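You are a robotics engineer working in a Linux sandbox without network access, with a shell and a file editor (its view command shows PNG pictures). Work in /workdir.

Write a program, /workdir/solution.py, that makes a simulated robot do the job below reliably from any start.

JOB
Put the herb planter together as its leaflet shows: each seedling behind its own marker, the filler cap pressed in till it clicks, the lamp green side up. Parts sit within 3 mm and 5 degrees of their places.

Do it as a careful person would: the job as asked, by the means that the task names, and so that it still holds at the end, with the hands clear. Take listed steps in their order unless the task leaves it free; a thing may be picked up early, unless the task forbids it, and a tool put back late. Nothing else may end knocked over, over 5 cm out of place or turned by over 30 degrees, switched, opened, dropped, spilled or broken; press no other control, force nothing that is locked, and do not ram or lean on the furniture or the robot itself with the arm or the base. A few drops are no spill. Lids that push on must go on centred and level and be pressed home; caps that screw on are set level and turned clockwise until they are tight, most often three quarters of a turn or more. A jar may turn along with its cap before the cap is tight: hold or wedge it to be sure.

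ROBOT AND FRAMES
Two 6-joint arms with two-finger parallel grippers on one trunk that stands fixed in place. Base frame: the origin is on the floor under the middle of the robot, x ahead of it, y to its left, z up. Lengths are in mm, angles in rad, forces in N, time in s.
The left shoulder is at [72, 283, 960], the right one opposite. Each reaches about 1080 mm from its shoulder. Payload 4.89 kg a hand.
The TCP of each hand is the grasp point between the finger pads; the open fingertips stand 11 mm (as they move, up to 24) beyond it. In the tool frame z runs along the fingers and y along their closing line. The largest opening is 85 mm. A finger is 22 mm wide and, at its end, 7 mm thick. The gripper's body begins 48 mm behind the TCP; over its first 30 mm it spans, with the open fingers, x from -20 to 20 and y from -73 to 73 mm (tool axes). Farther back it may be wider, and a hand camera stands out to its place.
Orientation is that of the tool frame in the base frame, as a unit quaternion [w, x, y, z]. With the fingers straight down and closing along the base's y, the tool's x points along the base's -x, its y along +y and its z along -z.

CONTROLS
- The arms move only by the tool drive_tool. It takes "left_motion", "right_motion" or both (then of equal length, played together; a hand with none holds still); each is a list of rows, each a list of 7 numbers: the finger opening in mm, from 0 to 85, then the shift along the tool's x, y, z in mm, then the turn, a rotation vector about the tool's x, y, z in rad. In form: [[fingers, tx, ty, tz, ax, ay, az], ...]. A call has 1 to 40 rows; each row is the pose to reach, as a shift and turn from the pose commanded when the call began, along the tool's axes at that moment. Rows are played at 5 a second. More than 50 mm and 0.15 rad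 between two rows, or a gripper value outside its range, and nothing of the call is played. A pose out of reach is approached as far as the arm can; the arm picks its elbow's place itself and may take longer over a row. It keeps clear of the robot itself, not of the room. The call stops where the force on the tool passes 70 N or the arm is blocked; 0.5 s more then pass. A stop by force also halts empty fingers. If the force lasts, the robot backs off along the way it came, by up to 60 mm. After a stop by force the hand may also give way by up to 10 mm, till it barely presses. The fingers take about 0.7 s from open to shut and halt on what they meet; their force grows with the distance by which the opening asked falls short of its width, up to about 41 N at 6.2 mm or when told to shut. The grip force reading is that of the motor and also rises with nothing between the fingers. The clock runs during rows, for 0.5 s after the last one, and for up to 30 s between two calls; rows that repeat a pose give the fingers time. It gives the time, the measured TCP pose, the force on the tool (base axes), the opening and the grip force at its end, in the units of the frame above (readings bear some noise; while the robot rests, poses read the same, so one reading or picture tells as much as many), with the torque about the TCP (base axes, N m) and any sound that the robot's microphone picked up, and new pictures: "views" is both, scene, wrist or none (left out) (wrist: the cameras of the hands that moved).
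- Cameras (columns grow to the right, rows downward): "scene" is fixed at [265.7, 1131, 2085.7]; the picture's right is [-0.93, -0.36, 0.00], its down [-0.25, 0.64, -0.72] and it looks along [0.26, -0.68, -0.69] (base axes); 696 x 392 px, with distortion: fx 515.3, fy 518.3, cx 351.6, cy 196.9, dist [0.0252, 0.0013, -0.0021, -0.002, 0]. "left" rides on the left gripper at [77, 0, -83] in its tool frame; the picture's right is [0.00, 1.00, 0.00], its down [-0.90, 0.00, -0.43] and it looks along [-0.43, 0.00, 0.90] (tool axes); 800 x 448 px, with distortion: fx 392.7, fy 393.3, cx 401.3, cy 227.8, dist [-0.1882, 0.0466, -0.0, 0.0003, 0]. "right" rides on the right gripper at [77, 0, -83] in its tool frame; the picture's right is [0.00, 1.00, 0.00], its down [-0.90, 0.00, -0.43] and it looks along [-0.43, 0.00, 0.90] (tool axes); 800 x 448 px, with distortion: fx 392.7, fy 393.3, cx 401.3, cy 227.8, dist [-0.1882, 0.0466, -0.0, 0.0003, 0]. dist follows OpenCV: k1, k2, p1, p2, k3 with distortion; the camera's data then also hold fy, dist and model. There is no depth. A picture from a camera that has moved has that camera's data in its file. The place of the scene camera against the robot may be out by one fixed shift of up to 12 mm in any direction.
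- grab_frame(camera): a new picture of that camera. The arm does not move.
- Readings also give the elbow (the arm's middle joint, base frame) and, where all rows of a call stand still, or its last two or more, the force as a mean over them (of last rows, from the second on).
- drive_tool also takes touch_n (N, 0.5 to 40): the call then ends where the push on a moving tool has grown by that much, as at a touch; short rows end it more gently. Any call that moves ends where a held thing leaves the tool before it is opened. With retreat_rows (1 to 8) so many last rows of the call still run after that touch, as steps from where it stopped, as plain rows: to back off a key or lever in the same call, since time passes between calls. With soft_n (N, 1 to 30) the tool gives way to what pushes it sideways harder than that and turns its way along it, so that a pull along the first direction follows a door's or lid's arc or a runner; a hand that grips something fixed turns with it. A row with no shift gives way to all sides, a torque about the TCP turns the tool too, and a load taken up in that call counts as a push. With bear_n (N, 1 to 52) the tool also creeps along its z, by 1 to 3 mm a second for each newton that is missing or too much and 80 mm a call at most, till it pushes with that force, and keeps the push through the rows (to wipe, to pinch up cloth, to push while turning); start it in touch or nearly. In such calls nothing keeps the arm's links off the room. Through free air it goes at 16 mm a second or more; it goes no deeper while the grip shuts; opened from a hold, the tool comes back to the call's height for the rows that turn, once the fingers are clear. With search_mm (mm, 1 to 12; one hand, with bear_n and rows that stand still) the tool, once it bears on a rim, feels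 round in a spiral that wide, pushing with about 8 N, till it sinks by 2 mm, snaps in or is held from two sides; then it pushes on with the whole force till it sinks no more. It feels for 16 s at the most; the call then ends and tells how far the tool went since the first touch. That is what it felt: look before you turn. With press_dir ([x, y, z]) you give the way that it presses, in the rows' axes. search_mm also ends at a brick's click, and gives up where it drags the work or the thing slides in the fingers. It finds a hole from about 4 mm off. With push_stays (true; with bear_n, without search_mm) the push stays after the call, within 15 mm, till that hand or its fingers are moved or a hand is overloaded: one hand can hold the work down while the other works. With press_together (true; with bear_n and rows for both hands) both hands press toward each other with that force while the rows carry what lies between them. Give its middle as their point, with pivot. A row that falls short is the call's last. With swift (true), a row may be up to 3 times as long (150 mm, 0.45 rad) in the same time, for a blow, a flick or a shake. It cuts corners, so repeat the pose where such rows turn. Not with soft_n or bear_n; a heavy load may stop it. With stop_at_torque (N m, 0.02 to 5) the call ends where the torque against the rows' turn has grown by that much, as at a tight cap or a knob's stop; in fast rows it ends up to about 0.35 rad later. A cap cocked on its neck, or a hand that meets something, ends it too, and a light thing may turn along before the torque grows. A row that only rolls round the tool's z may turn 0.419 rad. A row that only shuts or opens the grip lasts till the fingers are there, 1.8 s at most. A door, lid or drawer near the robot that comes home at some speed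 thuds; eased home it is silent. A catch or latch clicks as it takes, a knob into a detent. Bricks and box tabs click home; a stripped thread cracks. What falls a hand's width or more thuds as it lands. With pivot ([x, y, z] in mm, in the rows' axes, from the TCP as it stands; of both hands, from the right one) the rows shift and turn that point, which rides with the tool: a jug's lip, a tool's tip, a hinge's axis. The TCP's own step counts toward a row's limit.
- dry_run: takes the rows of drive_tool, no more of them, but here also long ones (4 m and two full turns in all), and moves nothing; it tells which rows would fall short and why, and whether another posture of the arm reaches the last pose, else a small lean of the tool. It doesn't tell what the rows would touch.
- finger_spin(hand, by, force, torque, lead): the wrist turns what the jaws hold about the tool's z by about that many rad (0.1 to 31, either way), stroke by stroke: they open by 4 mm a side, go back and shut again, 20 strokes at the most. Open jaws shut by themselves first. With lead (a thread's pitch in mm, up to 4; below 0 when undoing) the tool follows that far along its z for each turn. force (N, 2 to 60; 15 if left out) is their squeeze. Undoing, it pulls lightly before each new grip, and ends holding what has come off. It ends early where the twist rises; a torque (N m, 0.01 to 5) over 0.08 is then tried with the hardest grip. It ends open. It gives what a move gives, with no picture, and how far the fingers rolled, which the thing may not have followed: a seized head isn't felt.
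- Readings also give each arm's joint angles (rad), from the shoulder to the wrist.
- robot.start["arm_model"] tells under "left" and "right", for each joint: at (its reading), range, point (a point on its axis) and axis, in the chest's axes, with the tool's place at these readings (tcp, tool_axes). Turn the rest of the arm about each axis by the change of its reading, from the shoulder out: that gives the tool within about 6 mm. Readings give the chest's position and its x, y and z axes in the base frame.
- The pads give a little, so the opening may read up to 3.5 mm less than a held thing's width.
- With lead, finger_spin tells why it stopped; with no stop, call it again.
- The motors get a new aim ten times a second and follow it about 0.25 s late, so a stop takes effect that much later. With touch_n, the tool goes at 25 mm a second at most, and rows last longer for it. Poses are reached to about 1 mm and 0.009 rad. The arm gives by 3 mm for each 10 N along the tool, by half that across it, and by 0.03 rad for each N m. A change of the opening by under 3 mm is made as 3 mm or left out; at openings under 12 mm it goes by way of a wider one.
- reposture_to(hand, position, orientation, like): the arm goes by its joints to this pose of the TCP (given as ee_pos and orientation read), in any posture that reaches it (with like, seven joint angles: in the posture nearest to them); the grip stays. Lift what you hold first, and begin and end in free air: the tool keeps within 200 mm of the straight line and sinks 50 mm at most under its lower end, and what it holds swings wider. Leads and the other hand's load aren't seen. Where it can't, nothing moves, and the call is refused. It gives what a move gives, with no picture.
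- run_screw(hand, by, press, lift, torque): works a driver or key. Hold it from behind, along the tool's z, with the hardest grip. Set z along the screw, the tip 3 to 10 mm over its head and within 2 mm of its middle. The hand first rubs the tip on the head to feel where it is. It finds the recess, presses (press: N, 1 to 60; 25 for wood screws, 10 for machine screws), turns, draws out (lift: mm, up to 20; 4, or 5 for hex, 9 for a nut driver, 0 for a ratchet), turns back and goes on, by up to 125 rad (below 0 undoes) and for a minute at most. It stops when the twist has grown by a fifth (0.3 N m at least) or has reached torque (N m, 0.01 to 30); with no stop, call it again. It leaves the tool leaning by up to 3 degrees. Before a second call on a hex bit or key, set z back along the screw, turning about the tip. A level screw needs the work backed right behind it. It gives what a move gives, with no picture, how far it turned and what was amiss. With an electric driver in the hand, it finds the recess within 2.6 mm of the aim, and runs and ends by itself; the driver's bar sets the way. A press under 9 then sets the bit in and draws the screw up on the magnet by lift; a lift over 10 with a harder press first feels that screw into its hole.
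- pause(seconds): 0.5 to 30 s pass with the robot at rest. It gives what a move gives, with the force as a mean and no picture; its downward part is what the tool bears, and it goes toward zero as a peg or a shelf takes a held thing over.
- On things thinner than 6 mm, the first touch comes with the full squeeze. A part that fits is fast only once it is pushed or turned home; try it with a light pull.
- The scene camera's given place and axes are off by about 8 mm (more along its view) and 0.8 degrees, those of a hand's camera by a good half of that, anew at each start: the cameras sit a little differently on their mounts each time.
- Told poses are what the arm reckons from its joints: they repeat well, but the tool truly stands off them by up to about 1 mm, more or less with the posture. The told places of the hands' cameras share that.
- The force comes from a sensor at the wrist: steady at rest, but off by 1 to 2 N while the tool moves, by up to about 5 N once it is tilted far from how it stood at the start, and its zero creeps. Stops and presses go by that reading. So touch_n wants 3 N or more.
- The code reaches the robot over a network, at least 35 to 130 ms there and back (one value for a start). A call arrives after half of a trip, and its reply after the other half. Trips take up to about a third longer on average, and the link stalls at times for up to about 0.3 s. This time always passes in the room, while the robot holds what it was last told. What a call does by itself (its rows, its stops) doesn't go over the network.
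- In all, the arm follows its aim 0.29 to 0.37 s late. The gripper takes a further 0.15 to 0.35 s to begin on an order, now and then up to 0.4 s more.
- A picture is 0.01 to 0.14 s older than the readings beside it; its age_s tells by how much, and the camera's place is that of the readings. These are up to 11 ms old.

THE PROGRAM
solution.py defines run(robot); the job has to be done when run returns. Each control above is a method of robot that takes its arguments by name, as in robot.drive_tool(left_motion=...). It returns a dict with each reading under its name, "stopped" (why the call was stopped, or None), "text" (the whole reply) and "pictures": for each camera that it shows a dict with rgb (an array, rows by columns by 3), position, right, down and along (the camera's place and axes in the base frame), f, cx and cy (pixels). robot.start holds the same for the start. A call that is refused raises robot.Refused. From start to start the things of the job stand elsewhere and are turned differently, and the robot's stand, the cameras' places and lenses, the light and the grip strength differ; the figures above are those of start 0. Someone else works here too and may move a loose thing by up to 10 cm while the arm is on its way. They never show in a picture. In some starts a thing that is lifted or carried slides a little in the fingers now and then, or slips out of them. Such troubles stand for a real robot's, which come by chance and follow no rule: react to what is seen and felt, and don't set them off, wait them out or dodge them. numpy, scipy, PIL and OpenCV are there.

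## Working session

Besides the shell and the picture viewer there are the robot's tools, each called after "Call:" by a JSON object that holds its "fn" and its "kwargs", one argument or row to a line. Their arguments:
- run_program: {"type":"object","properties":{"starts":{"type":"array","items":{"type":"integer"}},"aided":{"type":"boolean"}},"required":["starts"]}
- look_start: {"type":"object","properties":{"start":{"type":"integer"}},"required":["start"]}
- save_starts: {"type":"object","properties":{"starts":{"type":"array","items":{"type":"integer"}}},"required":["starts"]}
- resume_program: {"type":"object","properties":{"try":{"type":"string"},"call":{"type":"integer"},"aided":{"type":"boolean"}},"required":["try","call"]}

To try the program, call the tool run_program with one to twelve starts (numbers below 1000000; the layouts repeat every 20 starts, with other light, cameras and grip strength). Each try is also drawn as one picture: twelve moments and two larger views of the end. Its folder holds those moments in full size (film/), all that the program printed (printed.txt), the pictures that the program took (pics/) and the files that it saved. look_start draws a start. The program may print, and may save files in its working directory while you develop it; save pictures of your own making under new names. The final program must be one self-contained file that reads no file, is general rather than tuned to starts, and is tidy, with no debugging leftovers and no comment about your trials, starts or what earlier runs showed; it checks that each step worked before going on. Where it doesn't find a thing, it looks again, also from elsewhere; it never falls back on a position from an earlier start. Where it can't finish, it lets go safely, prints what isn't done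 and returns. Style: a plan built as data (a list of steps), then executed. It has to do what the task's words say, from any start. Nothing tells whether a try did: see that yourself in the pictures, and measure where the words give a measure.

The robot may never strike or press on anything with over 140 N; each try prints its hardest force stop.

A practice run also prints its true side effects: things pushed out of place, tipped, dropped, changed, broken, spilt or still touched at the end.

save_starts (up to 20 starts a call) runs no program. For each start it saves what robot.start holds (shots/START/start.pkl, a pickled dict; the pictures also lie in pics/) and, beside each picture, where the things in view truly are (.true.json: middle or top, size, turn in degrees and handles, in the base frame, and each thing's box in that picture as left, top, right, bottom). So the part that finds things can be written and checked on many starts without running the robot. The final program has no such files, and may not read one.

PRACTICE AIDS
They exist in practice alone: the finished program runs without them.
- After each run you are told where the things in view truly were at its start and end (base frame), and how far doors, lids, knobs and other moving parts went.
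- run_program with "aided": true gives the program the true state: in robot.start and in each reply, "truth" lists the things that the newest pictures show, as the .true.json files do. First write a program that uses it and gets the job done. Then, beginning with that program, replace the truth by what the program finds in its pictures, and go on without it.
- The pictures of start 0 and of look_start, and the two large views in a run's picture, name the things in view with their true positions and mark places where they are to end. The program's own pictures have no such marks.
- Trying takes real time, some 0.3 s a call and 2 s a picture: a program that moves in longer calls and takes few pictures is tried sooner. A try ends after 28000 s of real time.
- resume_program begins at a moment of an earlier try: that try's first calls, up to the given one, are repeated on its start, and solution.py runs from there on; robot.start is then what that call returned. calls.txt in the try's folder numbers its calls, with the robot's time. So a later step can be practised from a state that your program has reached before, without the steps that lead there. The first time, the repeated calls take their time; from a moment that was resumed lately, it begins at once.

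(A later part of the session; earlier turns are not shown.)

```bash
cd /workdir && for s in 403 413; do echo "== $s"; awk '/STATE.*dill marker/{c++} c>=1' runs/046_start$s/trace.txt | grep -v " view \| call " | cut -c8-190 | head -48; done
```

```text
== 403
 672 STATE 213 dill marker
 672 FETCH dill marker [750.88 460.03 808.98] left cost 3.4 ((0, 0, -7), 90, 38, 14) tilt 0 slack 229 roll -15
 676   fit#505 dill marker [94] [750.69 459.85 809.64] d [-0.19 -0.18  0.66] [-0.    0.01  0.35] e0.96 c0.98 n64 
 683   fit#506 dill marker [95] [751.12 459.92 810.01] d [0.43 0.07 0.37] [-0.    0.01  0.05] e0.90 c0.67 n64 
 683   fit#507 dill marker [94, 95] [750.38 459.8  810.8 ] d [-0.74 -0.12  0.79] [-0.    0.01 -0.02] e0.92 c0.83 n128 
 688   fit#508 dill marker [96] [-0.61 -0.28  1.15] d [-0.03 -0.28  0.04] [0.   0.39 0.07] e0.95 c0.67 n56 HAND
 688 DROPPED at [750.7, 99.6, 913.7]
 694 PRINT dill marker: the left arm was stopped: the held thing left the tool (dev)
 697   fit#509 dill marker [97] [-0.68 -0.03  0.87] d [-0.11 -0.03 -0.23] [ 0.01 -0.25  0.  ] e0.18 c0.70 n31 HAND
 697 PRINT dill marker: the dill marker has left the left hand
 702 HUNT dill marker [751.31  99.42 912.66]
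 721   fit#535 dill marker [99, 100, 101] [751.99  99.22 911.28] d [ 0.67 -0.2  -1.38] [2.27 5.07 2.06] e0.22 c0.02 n250 
 721 LOSE dill marker [751.31  99.42 912.66]
 721   searched dill marker 2 0
 721   searched dill marker 3 0
 721   fit#538 dill marker [99, 100, 101] [857.39 167.86 815.35] d [ 1.89  1.54 -5.97] [-4.19  3.58  6.6 ] e0.65 c0.70 n67 
 721   searched dill marker 4 1
 771   fit#546 dill marker [102, 103, 104] [854.5  167.58 809.04] d [-2.89 -0.29 -6.31] [ 2.   -0.94  2.82] e0.34 c0.12 n68 
 771   fit#547 deck [99, 100, 101] [790.12  98.72 834.69] d [-0.97 -0.85 -0.25] [-0.04  0.03  0.45] e0.96 c0.86 n422 
 771   fit#548 cup [99, 100, 101] [802.87  26.   844.58] d [ 0.35 -0.79 -0.15] [-0.03  0.07 -0.  ] e0.83 c0.77 n174 
 771   fit#549 cup [99, 100, 101] [802.49  98.85 844.66] d [ 0.37  0.05 -0.03] [-0.2  -0.02  0.  ] e0.82 c0.74 n172 
 771   fit#550 sage seedling [99, 100, 101] [800.81 170.58 860.38] d [ 0.28 -0.12 -0.62] [-0.34  0.13 -0.  ] e0.75 c0.80 n114 
 771   fit#551 dill seedling [99, 100, 101] [801.96  99.99 860.32] d [0.18 0.17 0.47] [-0.42  0.18 -0.01] e0.83 c0.79 n116 
 771   fit#552 mint seedling [99, 100, 101] [802.77  26.56 860.79] d [-0.2   0.05 -0.27] [0.65 0.07 0.  ] e0.76 c0.79 n121 
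 771   fit#553 sage marker [99, 100, 101] [749.84 170.07 861.04] d [ 0.1  -0.45  0.38] [ 0.04  1.04 -0.12] e0.90 c0.75 n180 
 771   fit#554 cup [99, 100, 101] [801.41 170.21 844.52] d [-0.31 -0.59 -0.11] [-0.02 -0.23  0.  ] e0.82 c0.78 n172 
 771   fit#555 float [99, 100, 101] [758.24 219.2  862.03] d [0.77 0.64 1.41] [-0.13  0.3  -0.  ] e0.84 c0.97 n62 
 803   searched dill marker 2 0
 803   fit#561 dill marker [109, 110] [898.49  54.96 779.67] d [-0.23 -1.24 -0.51] [-0.04 -4.47 -1.08] e0.86 c0.70 n32 
 803   searched dill marker 2 1
 803 HUNTED dill marker [898.49  54.96 779.67] [-0.84 -0.2   0.51] []
 803   TRUTH dill marker [638.0, -289.0, 2.0] tilt 90 yaw 62.0 mine [919.42  59.87 766.91] 59
 803 STATE 239 dill marker
 803 DETOUR dill marker 57.638361351057085 (array([750.38, 459.8 , 810.8 ]), array([0., 0., 1.]))
 803 FETCH dill marker [898.49  54.96 779.67] left cost 57.6 ((0, 0, -12), 0, 3, 8) tilt 50 slack 38 roll -150
 827   fit#567 dill marker [111] [896.77  54.54 779.69] d [-1.72 -0.42  0.03] [-0.   -0.    0.01] e0.05 c0.14 n81 
 827 PRINT dill marker: the dill marker is not where it was
 827 HUNT dill marker [898.49  54.96 779.67]
 847   fit#568 dill marker [112, 113, 114] [898.66  55.35 782.63] d [0.17 0.39 2.97] [ 0.11 -0.25 -1.78] e0.11 c0.02 n249 
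 847 LOSE dill marker [898.49  54.96 779.67]
 847   searched dill marker 2 0
 847   fit#575 dill marker [112, 113, 114] [802.13  97.15 824.24] d [-1.29 -4.22 -2.46] [-4.74  0.71  2.57] e0.72 c0.70 n93 
 847   fit#576 dill marker [112, 113, 114] [802.77  99.01 824.28] d [-0.66 -2.36 -2.42] [-2.64  0.06  6.14] e0.75 c0.70 n89 
 847   searched dill marker 3 2
 847   fit#581 deck [112, 113, 114] [789.91  98.77 834.95] d [-0.21  0.05  0.27] [ 0.01  0.01 -0.03] e0.94 c0.94 n395 
 847   fit#582 cup [112, 113, 114] [802.56  26.02 844.6 ] d [ 0.29 -0.81 -0.33] [ 0.38 -0.28 -0.  ] e0.83 c0.63 n159 
 847   fit#583 cup [112, 113, 114] [802.29  98.98 844.78] d [ 0.38  0.15 -0.17] [0.29 0.32 0.  ] e0.83 c0.84 n165 
 847   fit#584 sage seedling [112, 113, 114] [800.48 170.67 861.04] d [ 0.13 -0.05 -0.3 ] [ 0.83 -0.19  0.  ] e0.76 c0.88 n87 
== 413
 663 STATE 222 dill marker
 663 FETCH dill marker [750.74 410.08 809.37] left cost 3.5 ((0, 0, -7), 90, 38, 14) tilt 0 slack 229 roll -10
 667   fit#535 dill marker [93] [750.53 409.86 809.89] d [-0.21 -0.22  0.52] [-0.    0.01  0.  ] e0.91 c0.98 n64 
 674   fit#536 dill marker [94] [751.02 410.16 809.92] d [0.49 0.29 0.03] [ 0.    0.01 -0.2 ] e0.90 c0.67 n64 
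 674   fit#537 dill marker [93, 94] [750.22 409.9  810.82] d [-0.8  -0.26  0.89] [-0.    0.01  0.08] e0.89 c0.83 n128 
 678   fit#538 dill marker [95] [0.33 0.04 1.24] d [-0.04  0.04  0.05] [-0.03  0.38  0.04] e0.95 c0.67 n56 HAND
 678 DROPPED at [750.8, 49.8, 915.9]
 684 PRINT dill marker: the left arm was stopped: the held thing left the tool (dev)
 687   fit#539 dill marker [96] [0.23 0.4  1.1 ] d [-0.14  0.4  -0.09] [-0.01 -0.27 -0.03] e0.20 c0.70 n34 HAND
 687 PRINT dill marker: the dill marker has left the left hand
 694 HUNT dill marker [750.47  49.83 914.67]
 713   fit#565 dill marker [98, 99, 100] [749.08  52.   914.63] d [-1.38  2.16 -0.03] [-1.76  0.1  -0.71] e0.25 c0.02 n254 
 713 LOSE dill marker [750.47  49.83 914.67]
 713   searched dill marker 2 0
 713   searched dill marker 3 0
 713   searched dill marker 4 0
 713   fit#575 deck [98, 99, 100] [790.1   49.25 834.51] d [-0.24 -0.41 -0.48] [-0.04 -0.03 -0.01] e0.94 c0.82 n419 
 713   fit#576 float [98, 99, 100] [758.27 169.12 861.34] d [ 0.17 -0.15  0.93] [-0.11 -0.13  0.  ] e0.87 c0.97 n60 
 713   fit#577 cup [98, 99, 100] [801.94 -23.51 844.47] d [-0.15 -0.76 -0.09] [ 0.02  0.04 -0.  ] e0.79 c0.73 n176 
 713   fit#578 cup [98, 99, 100] [801.48 120.83 844.39] d [-0.62 -0.42 -0.08] [ 0.16 -0.21  0.  ] e0.78 c0.85 n172 
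 713   fit#579 cup [98, 99, 100] [802.15  49.06 844.41] d [ 0.05 -0.19 -0.11] [ 0.3  -0.07  0.  ] e0.85 c0.74 n172 
 713   fit#580 sage seedling [98, 99, 100] [801.41 121.34 860.09] d [ 0.2  -0.13 -0.68] [0.09 0.04 0.  ] e0.72 c0.71 n112 
 713   fit#581 mint seedling [98, 99, 100] [801.01 -23.2  860.53] d [-0.04  0.17  0.03] [0.64 0.76 0.01] e0.77 c0.71 n119 
 713   fit#582 sage marker [98, 99, 100] [750.   121.69 860.47] d [-0.1   0.42  0.03] [-0.36  1.4   0.44] e0.94 c0.71 n177 
 713   fit#583 dill seedling [98, 99, 100] [801.5   48.66 860.44] d [ 0.16  0.12 -0.03] [ 0.04 -0.02 -0.  ] e0.80 c0.77 n120 
 772   searched dill marker 2 0
 772   fit#590 dill marker [105, 106] [914.82 -15.61 759.45] d [ 0.82  1.39 -0.05] [-1.96  0.67  0.25] e0.59 c0.68 n20 
 772   fit#593 dill marker [105, 106] [918.34 -33.29 747.54] d [ 7.84 -3.94 -3.96] [-4.88 -4.35 -1.59] e0.73 c0.67 n83 
 772   searched dill marker 2 1
 772 HUNTED dill marker [918.34 -33.29 747.54] [-0.47  0.87 -0.11] []
 772   TRUTH dill marker [628.0, 74.0, 2.0] tilt 90 yaw -132.0 mine [930.13 -55.16 750.32] 96
 772 STATE 244 dill marker
 772 DETOUR dill marker inf None
 772 DETOUR dill marker inf None
 772 PRINT dill marker: there is no way to grip the dill marker
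 772 HUNT dill marker [918.34 -33.29 747.54]
 806   fit#595 dill marker [107, 108, 109] [919.61 -33.02 746.57] d [ 1.28  0.26 -0.97] [2.28 0.49 1.85] e0.14 c0.02 n248 
 806 LOSE dill marker [918.34 -33.29 747.54]
 806   searched dill marker 2 0
 806   fit#603 dill marker [107, 108, 109] [804.37  63.25 812.15] d [-0.76  0.41 -3.85] [-1.55 -1.35  1.13] e0.69 c0.70 n39 
 806   fit#605 dill marker [107, 108, 109] [804.66  63.58 812.06] d [-0.46  0.74 -3.94] [-1.02 -1.77  0.84] e0.68 c0.70 n38 
 806   searched dill marker 3 2
 844   fit#607 dill marker [110, 111, 112] [808.25  61.72 811.38] d [ 3.89 -1.53 -0.77] [-1.91 -2.9   1.11] e0.71 c0.70 n46 
 844   fit#608 deck [107, 108, 109] [789.99  49.43 835.08] d [-0.11  0.19  0.57] [-0.17 -0.01 -0.01] e0.92 c0.98 n343 
 844   fit#609 cup [107, 108, 109] [801.57 -23.56 845.23] d [-0.4  -1.02 -0.06] [-0.34 -0.99  0.  ] e0.79 c0.76 n152 
 844   fit#610 cup [107, 108, 109] [801.9   49.23 845.03] d [-0.09 -0.23 -0.05] [-0.28 -0.09  0.  ] e0.80 c0.78 n147 
 844   fit#611 mint seedling [107, 108, 109] [801.04 -23.45 861.42] d [ 0.11 -0.32  0.19] [ 0.07 -0.06  0.  ] e0.69 c0.85 n88 
 844   fit#612 dill seedling [107, 108, 109] [801.53  48.53 861.42] d [ 0.29 -0.26  0.39] [ 0.64 -0.07 -0.01] e0.74 c0.86 n98 
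```

```bash
cd /workdir && echo == 417; awk '/STATE.*right post/{c++} c>=1' runs/046_start417/trace.txt | grep -v " view \| call " | grep -v "fit#.* \(cup\|seedling\|deck\|marker\|float\|cap\) " | cut -c8-190 | head -24; echo == 402;  awk '/STATE.*sage marker/{c++} c>=1' runs/046_start402/trace.txt | grep "PRINT\|FETCH\|TRUTH\|DETOUR\|LOWERED\|DROPPED\|PUTBACK\|OFF" | cut -c8-190 | head -50
```

```text
== 417
1007 STATE 323 right post
1007 FETCH post [ 735.38 -320.19  957.38] right cost 1.5 ((0, 0, -40), 0, 14, 14) tilt 0 slack 210 roll 3
1016   fit#594 post [129] [ 735.47 -320.29  957.47] d [ 0.09 -0.1   0.09] [ 0. -0.  0.] e0.73 c0.70 n93 
1023   fit#595 post [130] [ 736.44 -319.91  957.12] d [ 0.97  0.38 -0.36] [-0.03 -0.    0.  ] e0.90 c0.70 n94 
1023   fit#596 post [129, 130] [ 735.83 -320.11  957.25] d [-0.61 -0.21  0.14] [-0.02 -0.   -0.  ] e0.79 c0.70 n188 
1027   fit#597 post [131] [  0.15  -0.39 -29.23] d [ 0.08 -0.39 -0.17] [-0.32  0.09 -0.  ] e0.92 c0.70 n99 HAND
1027 DROPPED at [744.7, -280.9, 1041.0]
1029 PRINT right post: the right arm was stopped: the held thing left the tool (dev)
1032   fit#598 post [132] [  0.17   0.96 -29.09] d [ 0.1   0.96 -0.04] [-0.81 -0.28 -0.  ] e0.38 c0.70 n83 HAND
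1032 PRINT right post: the post has left the right hand
1036 HUNT post [ 744.5  -281.28 1070.13]
1055   fit#624 post [134, 135, 136] [ 741.7  -277.92 1066.41] d [-2.8   3.36 -3.72] [-0.35 -1.47 -0.  ] e0.30 c0.70 n278 
1055   fit#625 lamp [134, 135, 136] [ 790.2  -267.58  786.28] d [-0.01 -0.   -0.1 ] [0.   0.03 0.01] e0.99 c0.99 n636 
1055 LOSE post [ 744.5  -281.28 1070.13]
1055   fit#639 post [134, 135, 136] [ 690.56 -266.55  751.25] d [ 2.06  3.89 -5.69] [-0.   -4.74 -2.84] e0.93 c0.70 n51 
1055   searched post 2 1
1080   fit#642 post [137, 138, 139] [ 693.78 -265.08  751.19] d [ 3.23  1.48 -0.07] [ 0.03 -0.35 -0.61] e0.87 c0.70 n69 
1080 HUNTED post [ 693.78 -265.08  751.19] [-0.99  0.06 -0.09] []
1080   TRUTH post [799.0, 232.0, 889.0] tilt 0 yaw -40.0 mine [ 792.71 -271.05  760.01] 95
1080   TRUTH post [631.0, -381.0, 760.0] tilt 93 yaw -60.0 mine [ 792.71 -271.05  760.01] 95
1080 STATE 341 right post
1080 DETOUR post inf None
1080 DETOUR post inf None
1080 PRINT right post: there is no way to grip the post
== 402
 606 FETCH sage marker [675.25 410.03 810.1 ] left cost 6.0 ((0, 0, -7), 90, 38, 14) tilt 0 slack 307 roll -13
 628 DROPPED at [676.2, 409.5, 934.3]
 630 PRINT sage marker: the left arm was stopped: the held thing left the tool (dev)
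 632 PRINT sage marker: the sage marker has left the left hand
 653   TRUTH sage marker [704.0, 408.0, 773.0] tilt 123 yaw -96.0 mine [705.9  407.11 773.19] 127
 653 DETOUR sage marker 201.93578270853976 (array([642.6 ,  36.57, 751.06]), array([-0.87, -0.5 ,  0.  ]))
 653 FETCH sage marker [725.81 405.28 758.19] left cost 201.9 ((0, 0, -38), 90, 12, 0.3) tilt 90 slack 108 roll -10
 703 PRINT sage marker: the fingers missed the sage marker
 725   TRUTH sage marker [709.0, 408.0, 760.0] tilt 90 yaw -99.0 mine [710.33 407.49 760.42] 93
 725 DETOUR sage marker 317.178088167859 (array([685.9 ,  36.57, 751.06]), array([ 0.87, -0.5 ,  0.  ]))
 725 FETCH sage marker [735.05 403.92 759.23] left cost 317.2 ((0, 0, -7), 90, 38, 0.3) tilt 135 slack 408 roll -18
 742 PRINT sage marker: the sage marker is not where it was
 760   TRUTH sage marker [709.0, 408.0, 760.0] tilt 90 yaw -99.0 mine [710.53 407.44 760.53] 95
 760 DETOUR sage marker inf None
 760 DETOUR sage marker 183.65915508579218 (array([642.6 ,  36.57, 751.06]), array([-0.87, -0.5 ,  0.  ]))
 760 FETCH sage marker [735.21 403.99 758.42] left cost 183.7 ((0, 0, -7), 90, 38, 0.3) tilt 90 slack 234 roll -18
 787 PRINT sage marker: the hand met something on its way to the sage marker
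 807   TRUTH sage marker [709.0, 408.0, 760.0] tilt 90 yaw -99.0 mine [710.55 407.56 760.85] 96
 807 DETOUR sage marker inf None
 807 DETOUR sage marker 253.1836003851306 (array([642.6 ,  36.57, 751.06]), array([-0.87, -0.5 ,  0.  ]))
 807 FETCH sage marker [735.16 404.01 758.24] left cost 253.2 ((13, 0, -13), 0, 26, 0.3) tilt 90 slack 243 roll -93
 849 PRINT sage marker: the fingers missed the sage marker
 871   TRUTH sage marker [710.0, 422.0, 760.0] tilt 90 yaw -108.0 mine [711.41 420.99 760.16] 94
 871 DETOUR sage marker inf None
 871 DETOUR sage marker 295.9410792225716 (array([685.9 ,  61.57, 751.06]), array([0.87, 0.5 , 0.  ]))
 871 FETCH sage marker [735.23 413.57 758.48] left cost 295.9 ((0, 0, -7), 90, 38, 0.3) tilt 110 slack 320 roll 150
 934 LOWERED sage marker left -0.1 early 0.0 side [ 0.31 -0.16] tool [ 0.18  0.09 -0.98] roll -129
 956   TRUTH sage marker [665.0, 48.0, 752.0] tilt 90 yaw -59.0 mine [665.22  47.6  752.41] 90
 956 DETOUR sage marker 187.5682335320863 (array([640.22,  47.6 , 751.14]), array([-1.,  0.,  0.]))
 956 FETCH sage marker [686.65  60.47 752.4 ] left cost 187.6 ((0, 0, -38), 270, 12, 0.3) tilt 90 slack 205 roll -127
1024 LOWERED sage marker left -0.6 early 0.0 side [0.03 0.01] tool [ 0.03 -0.   -1.  ] roll 21
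1046   TRUTH sage marker [663.0, 47.0, 752.0] tilt 90 yaw 90.0 mine [663.72  46.66 752.12] 87
1046 FETCH sage marker [638.75  46.34 753.26] right cost 65.9 ((0, 0, -7), 270, 38, 0.3) tilt 70 slack 237 roll -29
1108 LOWERED sage marker left 0.1 early 2.5 side [2.34 0.72] tool [ 0.96  0.   -0.28] roll 167
1111 FETCH dill marker [752.19 419.2  808.73] left cost 3.5 ((0, 0, -7), 90, 38, 14) tilt 0 slack 227 roll -11
1127   OFF call 316 right aim [ 500. -500. 1100.] off [ 2.4 -0.5 -0.7] [-0.11  0.    0.23]
1147   OFF call 323 left aim [749.58  49.62 912.45] off [ 1.92 -0.12  0.75] [-0.28  0.15  0.37]
1162 LOWERED dill marker left 0.2 early 0.0 side [0.18 0.14] tool [ 0.01 -0.   -1.  ] roll 19
1166 FETCH mint marker [827.02 417.24 809.31] left cost 3.9 ((0, 0, -7), 90, 38, 14) tilt 0 slack 154 roll -11
1170   OFF call 336 left aim [827.42 417.05 881.34] off [-1.62  0.65 -1.34] [-0.15  0.37  0.52]
1170 PRINT mint marker: the mint marker is not where it was
1188   TRUTH mint marker [829.0, 414.0, 785.0] tilt 0 yaw -92.0 mine [830.16 413.57 779.69] 6
1188 FETCH mint marker [827.64 413.71 804.57] left cost 14.2 ((0, 0, -7), 90, 38, 14) tilt 20 slack 262 roll -12
1201 PRINT mint marker: the mint marker is not where it was
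1222   TRUTH mint marker [829.0, 414.0, 785.0] tilt 0 yaw -92.0 mine [832.71 414.49 784.06] 7
1222 FETCH mint marker [829.76 413.44 808.87] left cost 26.5 ((0, 0, -7), 90, 38, 14) tilt 20 slack 262 roll -11
1236 PRINT mint marker: the mint marker is not where it was
1256   TRUTH mint marker [829.0, 414.0, 785.0] tilt 0 yaw -92.0 mine [831.75 413.9  781.15] 10
1256 FETCH mint marker [827.35 413.95 805.76] left cost 28.3 ((0, 0, -7), 90, 38, 14) tilt 10 slack 155 roll -13
1281   OFF call 365 left aim [749.37 -22.03 912.71] off [ 2.43 -0.37  1.29] [-0.16  0.45  0.2 ]
```

```bash
cd /workdir && echo == 406;  awk '/STATE.*mint marker/{c++} c>=1' runs/046_start406/trace.txt | grep "PRINT\|FETCH\|TRUTH\|DETOUR\|LOWERED\|DROPPED\|PUTBACK\|OFF\|SLIDE" | cut -c8-190 | head -32; echo == 410;  awk '/STATE.*dill marker/{c++} c>=1' runs/046_start410/trace.txt | grep "PRINT\|FETCH\|TRUTH\|DETOUR\|LOWERED\|DROPPED\|PUTBACK\|OFF\|SLIDE" | cut -c8-190 | uniq -f1 | head -32; echo == 416;  awk '/STATE.*lamp/{c++} c>=1' runs/046_start416/trace.txt | grep "PRINT\|FETCH\|TRUTH\|DETOUR\|LOWERED\|DROPPED\|PUTBACK\|OFF\|SLIDE" | cut -c8-190 | head -20
```

```text
== 406
 963 FETCH mint marker [825.24 360.16 809.4 ] left cost 4.1 ((0, 0, -7), 90, 38, 14) tilt 0 slack 155 roll -6
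 978 DROPPED at [824.0, 346.2, 984.9]
 981 PRINT mint marker: the left arm was stopped: the held thing left the tool (dev)
 983 PRINT mint marker: the mint marker has left the left hand
1004   TRUTH mint marker [787.0, 307.0, 762.0] tilt 86 yaw 84.0 mine [786.75 305.88 763.62] 88
1004 FETCH mint marker [811.63 303.56 764.31] left cost 71.4 ((0, 0, -7), 90, 38, 0.3) tilt 70 slack 91 roll -9
1026   OFF call 316 left aim [803.54 307.41 784.36] off [ 0.56 -0.61  1.94] [-0.12 -0.13  0.01]
1066 LOWERED mint marker left 22.0 early 1.4 side [-1.09 -1.06] tool [ 0.94 -0.01 -0.33] roll 14
1067   OFF call 329 left aim [726.3  -73.7  891.56] off [-0.9  -1.   -4.26] [0.01 0.74 0.82]
1068 PRINT mint marker: the mint marker did not go in
1100 LOWERED mint marker left 21.4 early 1.9 side [-2.25 -0.72] tool [ 0.94 -0.01 -0.33] roll 14
1101   OFF call 343 left aim [724.9  -72.8  891.06] off [ 0.3  -0.3  -3.56] [0.11 0.73 0.06]
1101 PRINT mint marker: the mint marker did not go in
1103   OFF call 344 left aim [724.9  -72.8  891.06] off [ 0.3  -0.4  -3.46] [0.11 0.73 0.06]
1105   OFF call 346 left aim [727.68 -72.12 904.63] off [-0.28 -0.48 -3.23] [0.41 0.59 0.04]
1106   OFF call 347 left aim [727.68 -72.12 890.63] off [-0.48 -0.38 -3.23] [0.41 0.43 0.04]
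1108   OFF call 348 left aim [726.87 -71.33 894.01] off [ 0.43  0.03 -3.71] [ 0.41  0.46 -0.22]
1109   OFF call 349 left aim [730.25 -72.08 894.11] off [ 0.15 -0.22 -3.81] [ 0.39  0.62 -0.3 ]
1110   OFF call 350 left aim [730.25 -72.08 884.21] off [-0.15 -0.32 -3.51] [ 0.39  0.62 -0.3 ]
1112   OFF call 351 left aim [730.84 -71.73 883.91] off [ 0.46 -0.57 -3.41] [ 0.41  0.62 -0.14]
1113   OFF call 352 left aim [730.22 -71.48 883.81] off [ 0.18  0.28 -3.21] [ 0.39  0.62 -0.3 ]
1114   OFF call 353 left aim [730.5  -72.33 883.62] off [-0.3  -0.27 -3.32] [ 0.39  0.62 -0.3 ]
1150 LOWERED mint marker left -3.3 early 2.4 side [-12.38   2.25] tool [ 0.94 -0.   -0.33] roll 14
1166   OFF call 361 right aim [ 691.82    2.85 1002.24] off [-2.22  1.25  0.46] [0.18 0.09 0.28]
1178   TRUTH mint marker [751.0, -69.0, 837.0] tilt 90 yaw 92.0 mine [751.96 -67.48 837.83] 90
1178 PRINT mint marker: the mint marker does not sit right
1178 FETCH mint marker [726.99 -68.52 837.66] left cost 107.8 ((0, 0, -7), 270, 38, 0.3) tilt 70 slack 153 roll 30
1216 PRINT mint marker: the mint marker is not where it was
1244   TRUTH mint marker [751.0, -69.0, 837.0] tilt 90 yaw 92.0 mine [751.96 -67.64 837.83] 90
1244 DETOUR mint marker 194.9651666076839 (array([646.35,  13.01, 751.57]), array([-0.87,  0.5 ,  0.  ]))
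1244 FETCH mint marker [726.98 -68.6  837.8 ] right cost 195.0 ((13, 0, -13), 180, 26, 0.3) tilt 90 slack 218 roll 89
1267 PRINT mint marker: the mint marker is not where it was
== 410
 709 FETCH dill marker [749.92 360.17 810.28] left cost 3.5 ((0, 0, -7), 90, 38, 14) tilt 0 slack 229 roll -6
 724 DROPPED at [751.1, -0.8, 914.3]
 730 PRINT dill marker: the left arm was stopped: the held thing left the tool (dev)
 732 PRINT dill marker: the dill marker has left the left hand
 764   TRUTH dill marker [657.0, 16.0, 752.0] tilt 90 yaw 169.0 mine [657.92  15.02 752.8 ] 89
 764 DETOUR dill marker 204.95807632568642 (array([636.27,  27.52, 751.98]), array([-0.87,  0.5 ,  0.  ]))
 764 FETCH dill marker [662.75  39.54 753.39] left cost 205.0 ((0, 0, -38), 270, 12, 0.3) tilt 70 slack 238 roll -82
 843 LOWERED dill marker left -0.9 early 0.0 side [-0.56 -0.29] tool [ 0.27 -0.15 -0.95] roll -7
 866   TRUTH dill marker [657.0, 15.0, 752.0] tilt 90 yaw -121.0 mine [657.58  14.88 751.53] 87
 866 FETCH dill marker [636.04  27.5  752.89] right cost 67.9 ((0, 0, -7), 90, 38, 0.3) tilt 70 slack 233 roll 119
 908 PRINT dill marker: the fingers missed the dill marker
 944   TRUTH dill marker [670.0, 29.0, 752.0] tilt 90 yaw -128.0 mine [670.27  28.44 751.67] 87
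 944 FETCH dill marker [650.43  43.61 752.79] right cost 67.9 ((0, 0, -7), 90, 38, 0.3) tilt 70 slack 202 roll 111
1000 PRINT dill marker: the deck is not where it was
1002   SLIDE dill marker [-0.49  0.04 -1.43] [-0.33  7.34  0.07]
1018   OFF call 298 left aim [ 793.67   94.71 1002.05] off [ 0.13 -0.21  2.55] [-0.07 -0.36 -0.15]
1030   TRUTH deck [790.0, -1.0, 827.0] tilt 0 yaw -90.0 mine [790.19  -0.76 826.67] 0
1030 PRINT dill marker: the dill marker cannot be brought to its seat as it is held
1044 PUTBACK dill marker
1052   OFF call 313 left aim [ 500.  500. 1100.] off [-0.7 -0.4 -1.9] [ 0.23 -0.34 -0.11]
1074 LOWERED dill marker left -0.1 early 0.0 side [-0.58  0.29] tool [ 0.17 -0.09 -0.98] roll 113
1111   TRUTH dill marker [669.0, 30.0, 752.0] tilt 90 yaw -127.0 mine [669.71  29.39 752.32] 87
1111 FETCH dill marker [649.83  44.5  753.61] right cost 68.0 ((0, 0, -7), 90, 38, 0.3) tilt 70 slack 206 roll 111
1147 PRINT dill marker: the fingers missed the dill marker
1183   TRUTH dill marker [684.0, 42.0, 752.0] tilt 90 yaw -135.0 mine [684.08  41.94 751.63] 89
1183 FETCH dill marker [666.23  59.43 752.27] left cost 69.1 ((0, 0, -7), 270, 38, 0.3) tilt 58 slack 331 roll -26
1210   OFF call 351 left aim [670.59  53.26 774.05] off [1.11 0.04 2.05] [-0.05 -0.69 -0.02]
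1212   SLIDE dill marker [ 1.87 -0.25  0.96] [ 0.32 -3.94 -0.29]
1246 LOWERED dill marker left -0.1 early 2.3 side [0.23 1.07] tool [ 0.87 -0.01 -0.49] roll -165
1250 FETCH mint marker [825.26 360.35 809.84] left cost 4.0 ((0, 0, -7), 90, 38, 14) tilt 0 slack 155 roll -6
1303   OFF call 385 left aim [749.81 -72.91 860.54] off [ 0.49 -0.29  2.56] [-0.08 -0.7   0.29]
1303 LOWERED mint marker left -0.2 early 0.0 side [ 0.67 -0.46] tool [ 0.01 -0.   -1.  ] roll 27
== 416
1233 FETCH lamp [ 790.49 -317.49  786.42] right cost 13.5 ((0, 0, -6), 0, 36, 17) tilt 10 slack 142 roll 2
1251 DROPPED at [795.3, -37.2, 1062.8]
1258 PRINT lamp, green side up: the right arm was stopped: the held thing left the tool (dev)
1260 PRINT lamp, green side up: the lamp has left the right hand
1406   OFF call 417 left aim [ 660.82  506.39 1032.51] off [ 0.28 -0.29  1.99] [ 0.32 -0.53 -0.2 ]
1424   TRUTH lamp [19.0, -194.0, 54.0] tilt 180 yaw -152.0 mine [ 794.73  -36.21 1056.22] 0
1437   OFF call 423 left aim [ 500.  500. 1100.] off [-0.4 -0.1 -2.1] [ 0.34 -0.57  0.  ]
1461   OFF call 430 left aim [ 581.09   20.   1033.04] off [ 0.11 -0.3  -2.04] [ 0.41 -0.62  0.31]
1503 PRINT dev stop
```

```bash
cd /workdir && for d in runs/0{1,2,4}[0-9]_start*; do if [ -f $d/printed.txt ]; then grep -h "left the tool;\|has slid" $d/printed.txt | cut -c1-70 | sed "s|^|$(basename $d) |"; fi; done | head -50; for r in 043_start307 046_start409 046_start416; do echo == $r; grep -B7 "left the tool;" runs/$r/trace.txt | cut -c8-210 | grep -v " view " | tail -7; done
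```

```text
014_start19 deck onto the trough the right arm was stopped on its way: stopped in 
017_start19 deck onto the trough the right arm was stopped on its way: stopped in 
019_start15 net cup for the sage the left arm was stopped on its way: stopped in r
019_start6 dill seedling the left arm was stopped: stopped in row 8 (left hand): 
021_start100 net cup for the sage: the cup has slid in the fingers
021_start101 net cup for the dill: the left arm was stopped in row 32 (left hand): 
021_start102 sage seedling: the sage seedling has slid in the fingers
021_start102 dill seedling: the dill seedling has slid in the fingers
021_start103 sage seedling: the sage seedling has slid in the fingers
021_start104 dill seedling: the dill seedling has slid in the fingers
021_start111 net cup for the dill: the left arm was stopped in row 20 (left hand): 
021_start111 sage seedling: the sage seedling has slid in the fingers
021_start111 sage seedling: the sage seedling has slid in the fingers
021_start119 net cup for the mint: the cup has slid in the fingers
021_start119 sage seedling: the sage seedling has slid in the fingers
022_start100 deck onto the trough: the right arm was stopped in row 23 (right hand)
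022_start100 dill marker: the dill marker has slid in the fingers
029_start216 deck onto the trough: the deck has slid in the fingers
041_start201 deck onto the trough: the right arm was stopped in row 6 (right hand):
041_start201 deck onto the trough: the right arm was stopped in row 4 (right hand):
041_start201 deck onto the trough: the right arm was stopped in row 4 (right hand):
041_start201 deck onto the trough: the right arm was stopped in row 6 (right hand):
041_start216 deck onto the trough: the deck has slid in the fingers
041_start216 deck onto the trough: the right arm was stopped in row 9 (right hand):
041_start216 deck onto the trough: the left arm was stopped in row 7 (left hand): t
042_start201 deck onto the trough: the deck has slid in the fingers
043_start307 sage marker: the left arm was stopped in row 14 (left hand): the held 
044_start307 sage marker: the left arm was stopped in row 14 (left hand): the held 
045_start307 mint marker: the mint marker has slid in the fingers
046_start409 sage marker: the left arm was stopped in row 3 (left hand): the held t
046_start410 dill seedling: the dill seedling has slid in the fingers
046_start416 sage marker: the left arm was stopped in row 11 (left hand): the held 
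== 043_start307
 550   call 187 left {} [676.8, 411.0, 811.2] F [-0.2, 0.1, -1.5] w 49.0 49.7 0.0 
 550   fit#544 sage marker [77] [676.65 410.64 809.62] d [ 0.23 -0.05  0.13] [ 0.    0.01 -0.18] e0.92 c0.98 n64 
 550   fit#545 sage marker [76, 77] [676.39 410.65 809.82] d [-0.25  0.01  0.19] [-0.    0.01  0.1 ] e0.84 c0.99 n128 
 552   call 188 left {} [676.8, 411.0, 811.2] F [-0.3, 0.1, -1.4] w 0.0 38.0 22.8 
 554   fit#546 sage marker [78] [0.12 0.41 1.51] d [-0.29  0.41  0.13] [-0.12  0.63  0.06] e0.93 c0.98 n57 HAND
 558   call 190 left {} [729.2, 209.6, 944.5] F [-0.2, -0.3, -0.9] w 0.0 9.7 1.5 {'stopped': 'stopped in row 14 (left hand): the held thing left the tool; the commanded pose is now the measured one', 'he
 558 PRINT sage marker: the left arm was stopped in row 14 (left hand): the held thing left the tool; the commanded pose is now the measured one
== 046_start409
 580   call 197 left {'touch_n': 5} [677.2, 459.6, 812.3] F [-0.1, -1.1, 0.7] w 49.0 49.1 0.2 
 581   call 198 left {} [677.3, 459.6, 812.5] F [0.0, -1.0, 0.8] w 49.0 49.1 0.0 
 581   fit#547 sage marker [83] [677.32 460.11 809.92] d [ 0.03  0.1  -0.19] [-0.    0.01  0.  ] e0.92 c0.98 n64 
 581   fit#548 sage marker [82, 83] [677.4  460.09 809.84] d [ 0.08 -0.02 -0.09] [-0.    0.01  0.  ] e0.86 c0.99 n127 
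 583   call 199 left {} [677.3, 459.6, 812.5] F [0.0, -0.8, 0.6] w 0.0 37.9 22.1 
 584   call 200 left {} [677.3, 459.4, 850.5] F [0.4, -0.7, 0.2] w 0.0 27.2 0.0 {'stopped': 'stopped in row 3 (left hand): the held thing left the tool; the commanded pose is now the measured one'}
 584 PRINT sage marker: the left arm was stopped in row 3 (left hand): the held thing left the tool; the commanded pose is now the measured one
== 046_start416
 618   call 198 left {} [676.6, 409.9, 812.0] F [0.1, -0.2, 0.1] w 49.0 49.6 0.1 
 618   fit#496 sage marker [84] [676.58 409.68 809.97] d [-0.09 -0.14  0.26] [-0.    0.01 -0.01] e0.91 c0.98 n64 
 618   fit#497 sage marker [83, 84] [676.52 409.7  810.03] d [-0.06  0.02  0.05] [-0.    0.01  0.  ] e0.90 c0.99 n128 
 620   call 199 left {} [676.5, 410.0, 812.0] F [-0.3, -0.1, 0.2] w 0.0 38.0 26.7 
 622   fit#498 sage marker [85] [-0.15  0.3   2.1 ] d [-0.23  0.3   0.13] [ 0.    0.7  -0.12] e0.89 c0.90 n61 HAND
 625   call 201 left {} [706.8, 288.7, 945.1] F [-0.8, 0.5, 0.0] w 0.0 0.0 21.3 {'stopped': 'stopped in row 11 (left hand): the held thing left the tool; the commanded pose is now the measured one', 'hea
 625 PRINT sage marker: the left arm was stopped in row 11 (left hand): the held thing left the tool; the commanded pose is now the measured one
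```

```bash
cd /workdir; wc -l src/*.py; cat build.sh; ls runs | tail -5; cat dev/mocks.sh
```

```text
  120 src/a_geometry.py
  328 src/b_shapes.py
  264 src/c_vision.py
  169 src/d_arms.py
  318 src/e_bench.py
  606 src/f_steps.py
 1805 total
#!/bin/bash
# [X="python lines"] build.sh [RUN CALL]  dev build, optionally resuming from a saved state
cd /workdir; cat src/*.py dev/hooks.py > solution.py
if [ -n "$1" ]; then echo "RESUME = ($2, '$(base64 -w0 runs/$1/state$(printf %03d $2).pkl)')" >> solution.py; fi
echo "$X" >> solution.py
python -c "import ast;ast.parse(open('solution.py').read())"
053_start406
054_start102
054_start202
054_start401
054_start406
#!/bin/bash
# mocks.sh "args" "args" ...
export OMP_NUM_THREADS=1 OPENBLAS_NUM_THREADS=1
printf '%s\n' "$@" | xargs -P2 -I{} sh -c 'python /workdir/dev/mock.py {} 2>&1 | grep -v "planter is done" | uniq -c | cut -c1-220 | tail -${N:-12}'
```

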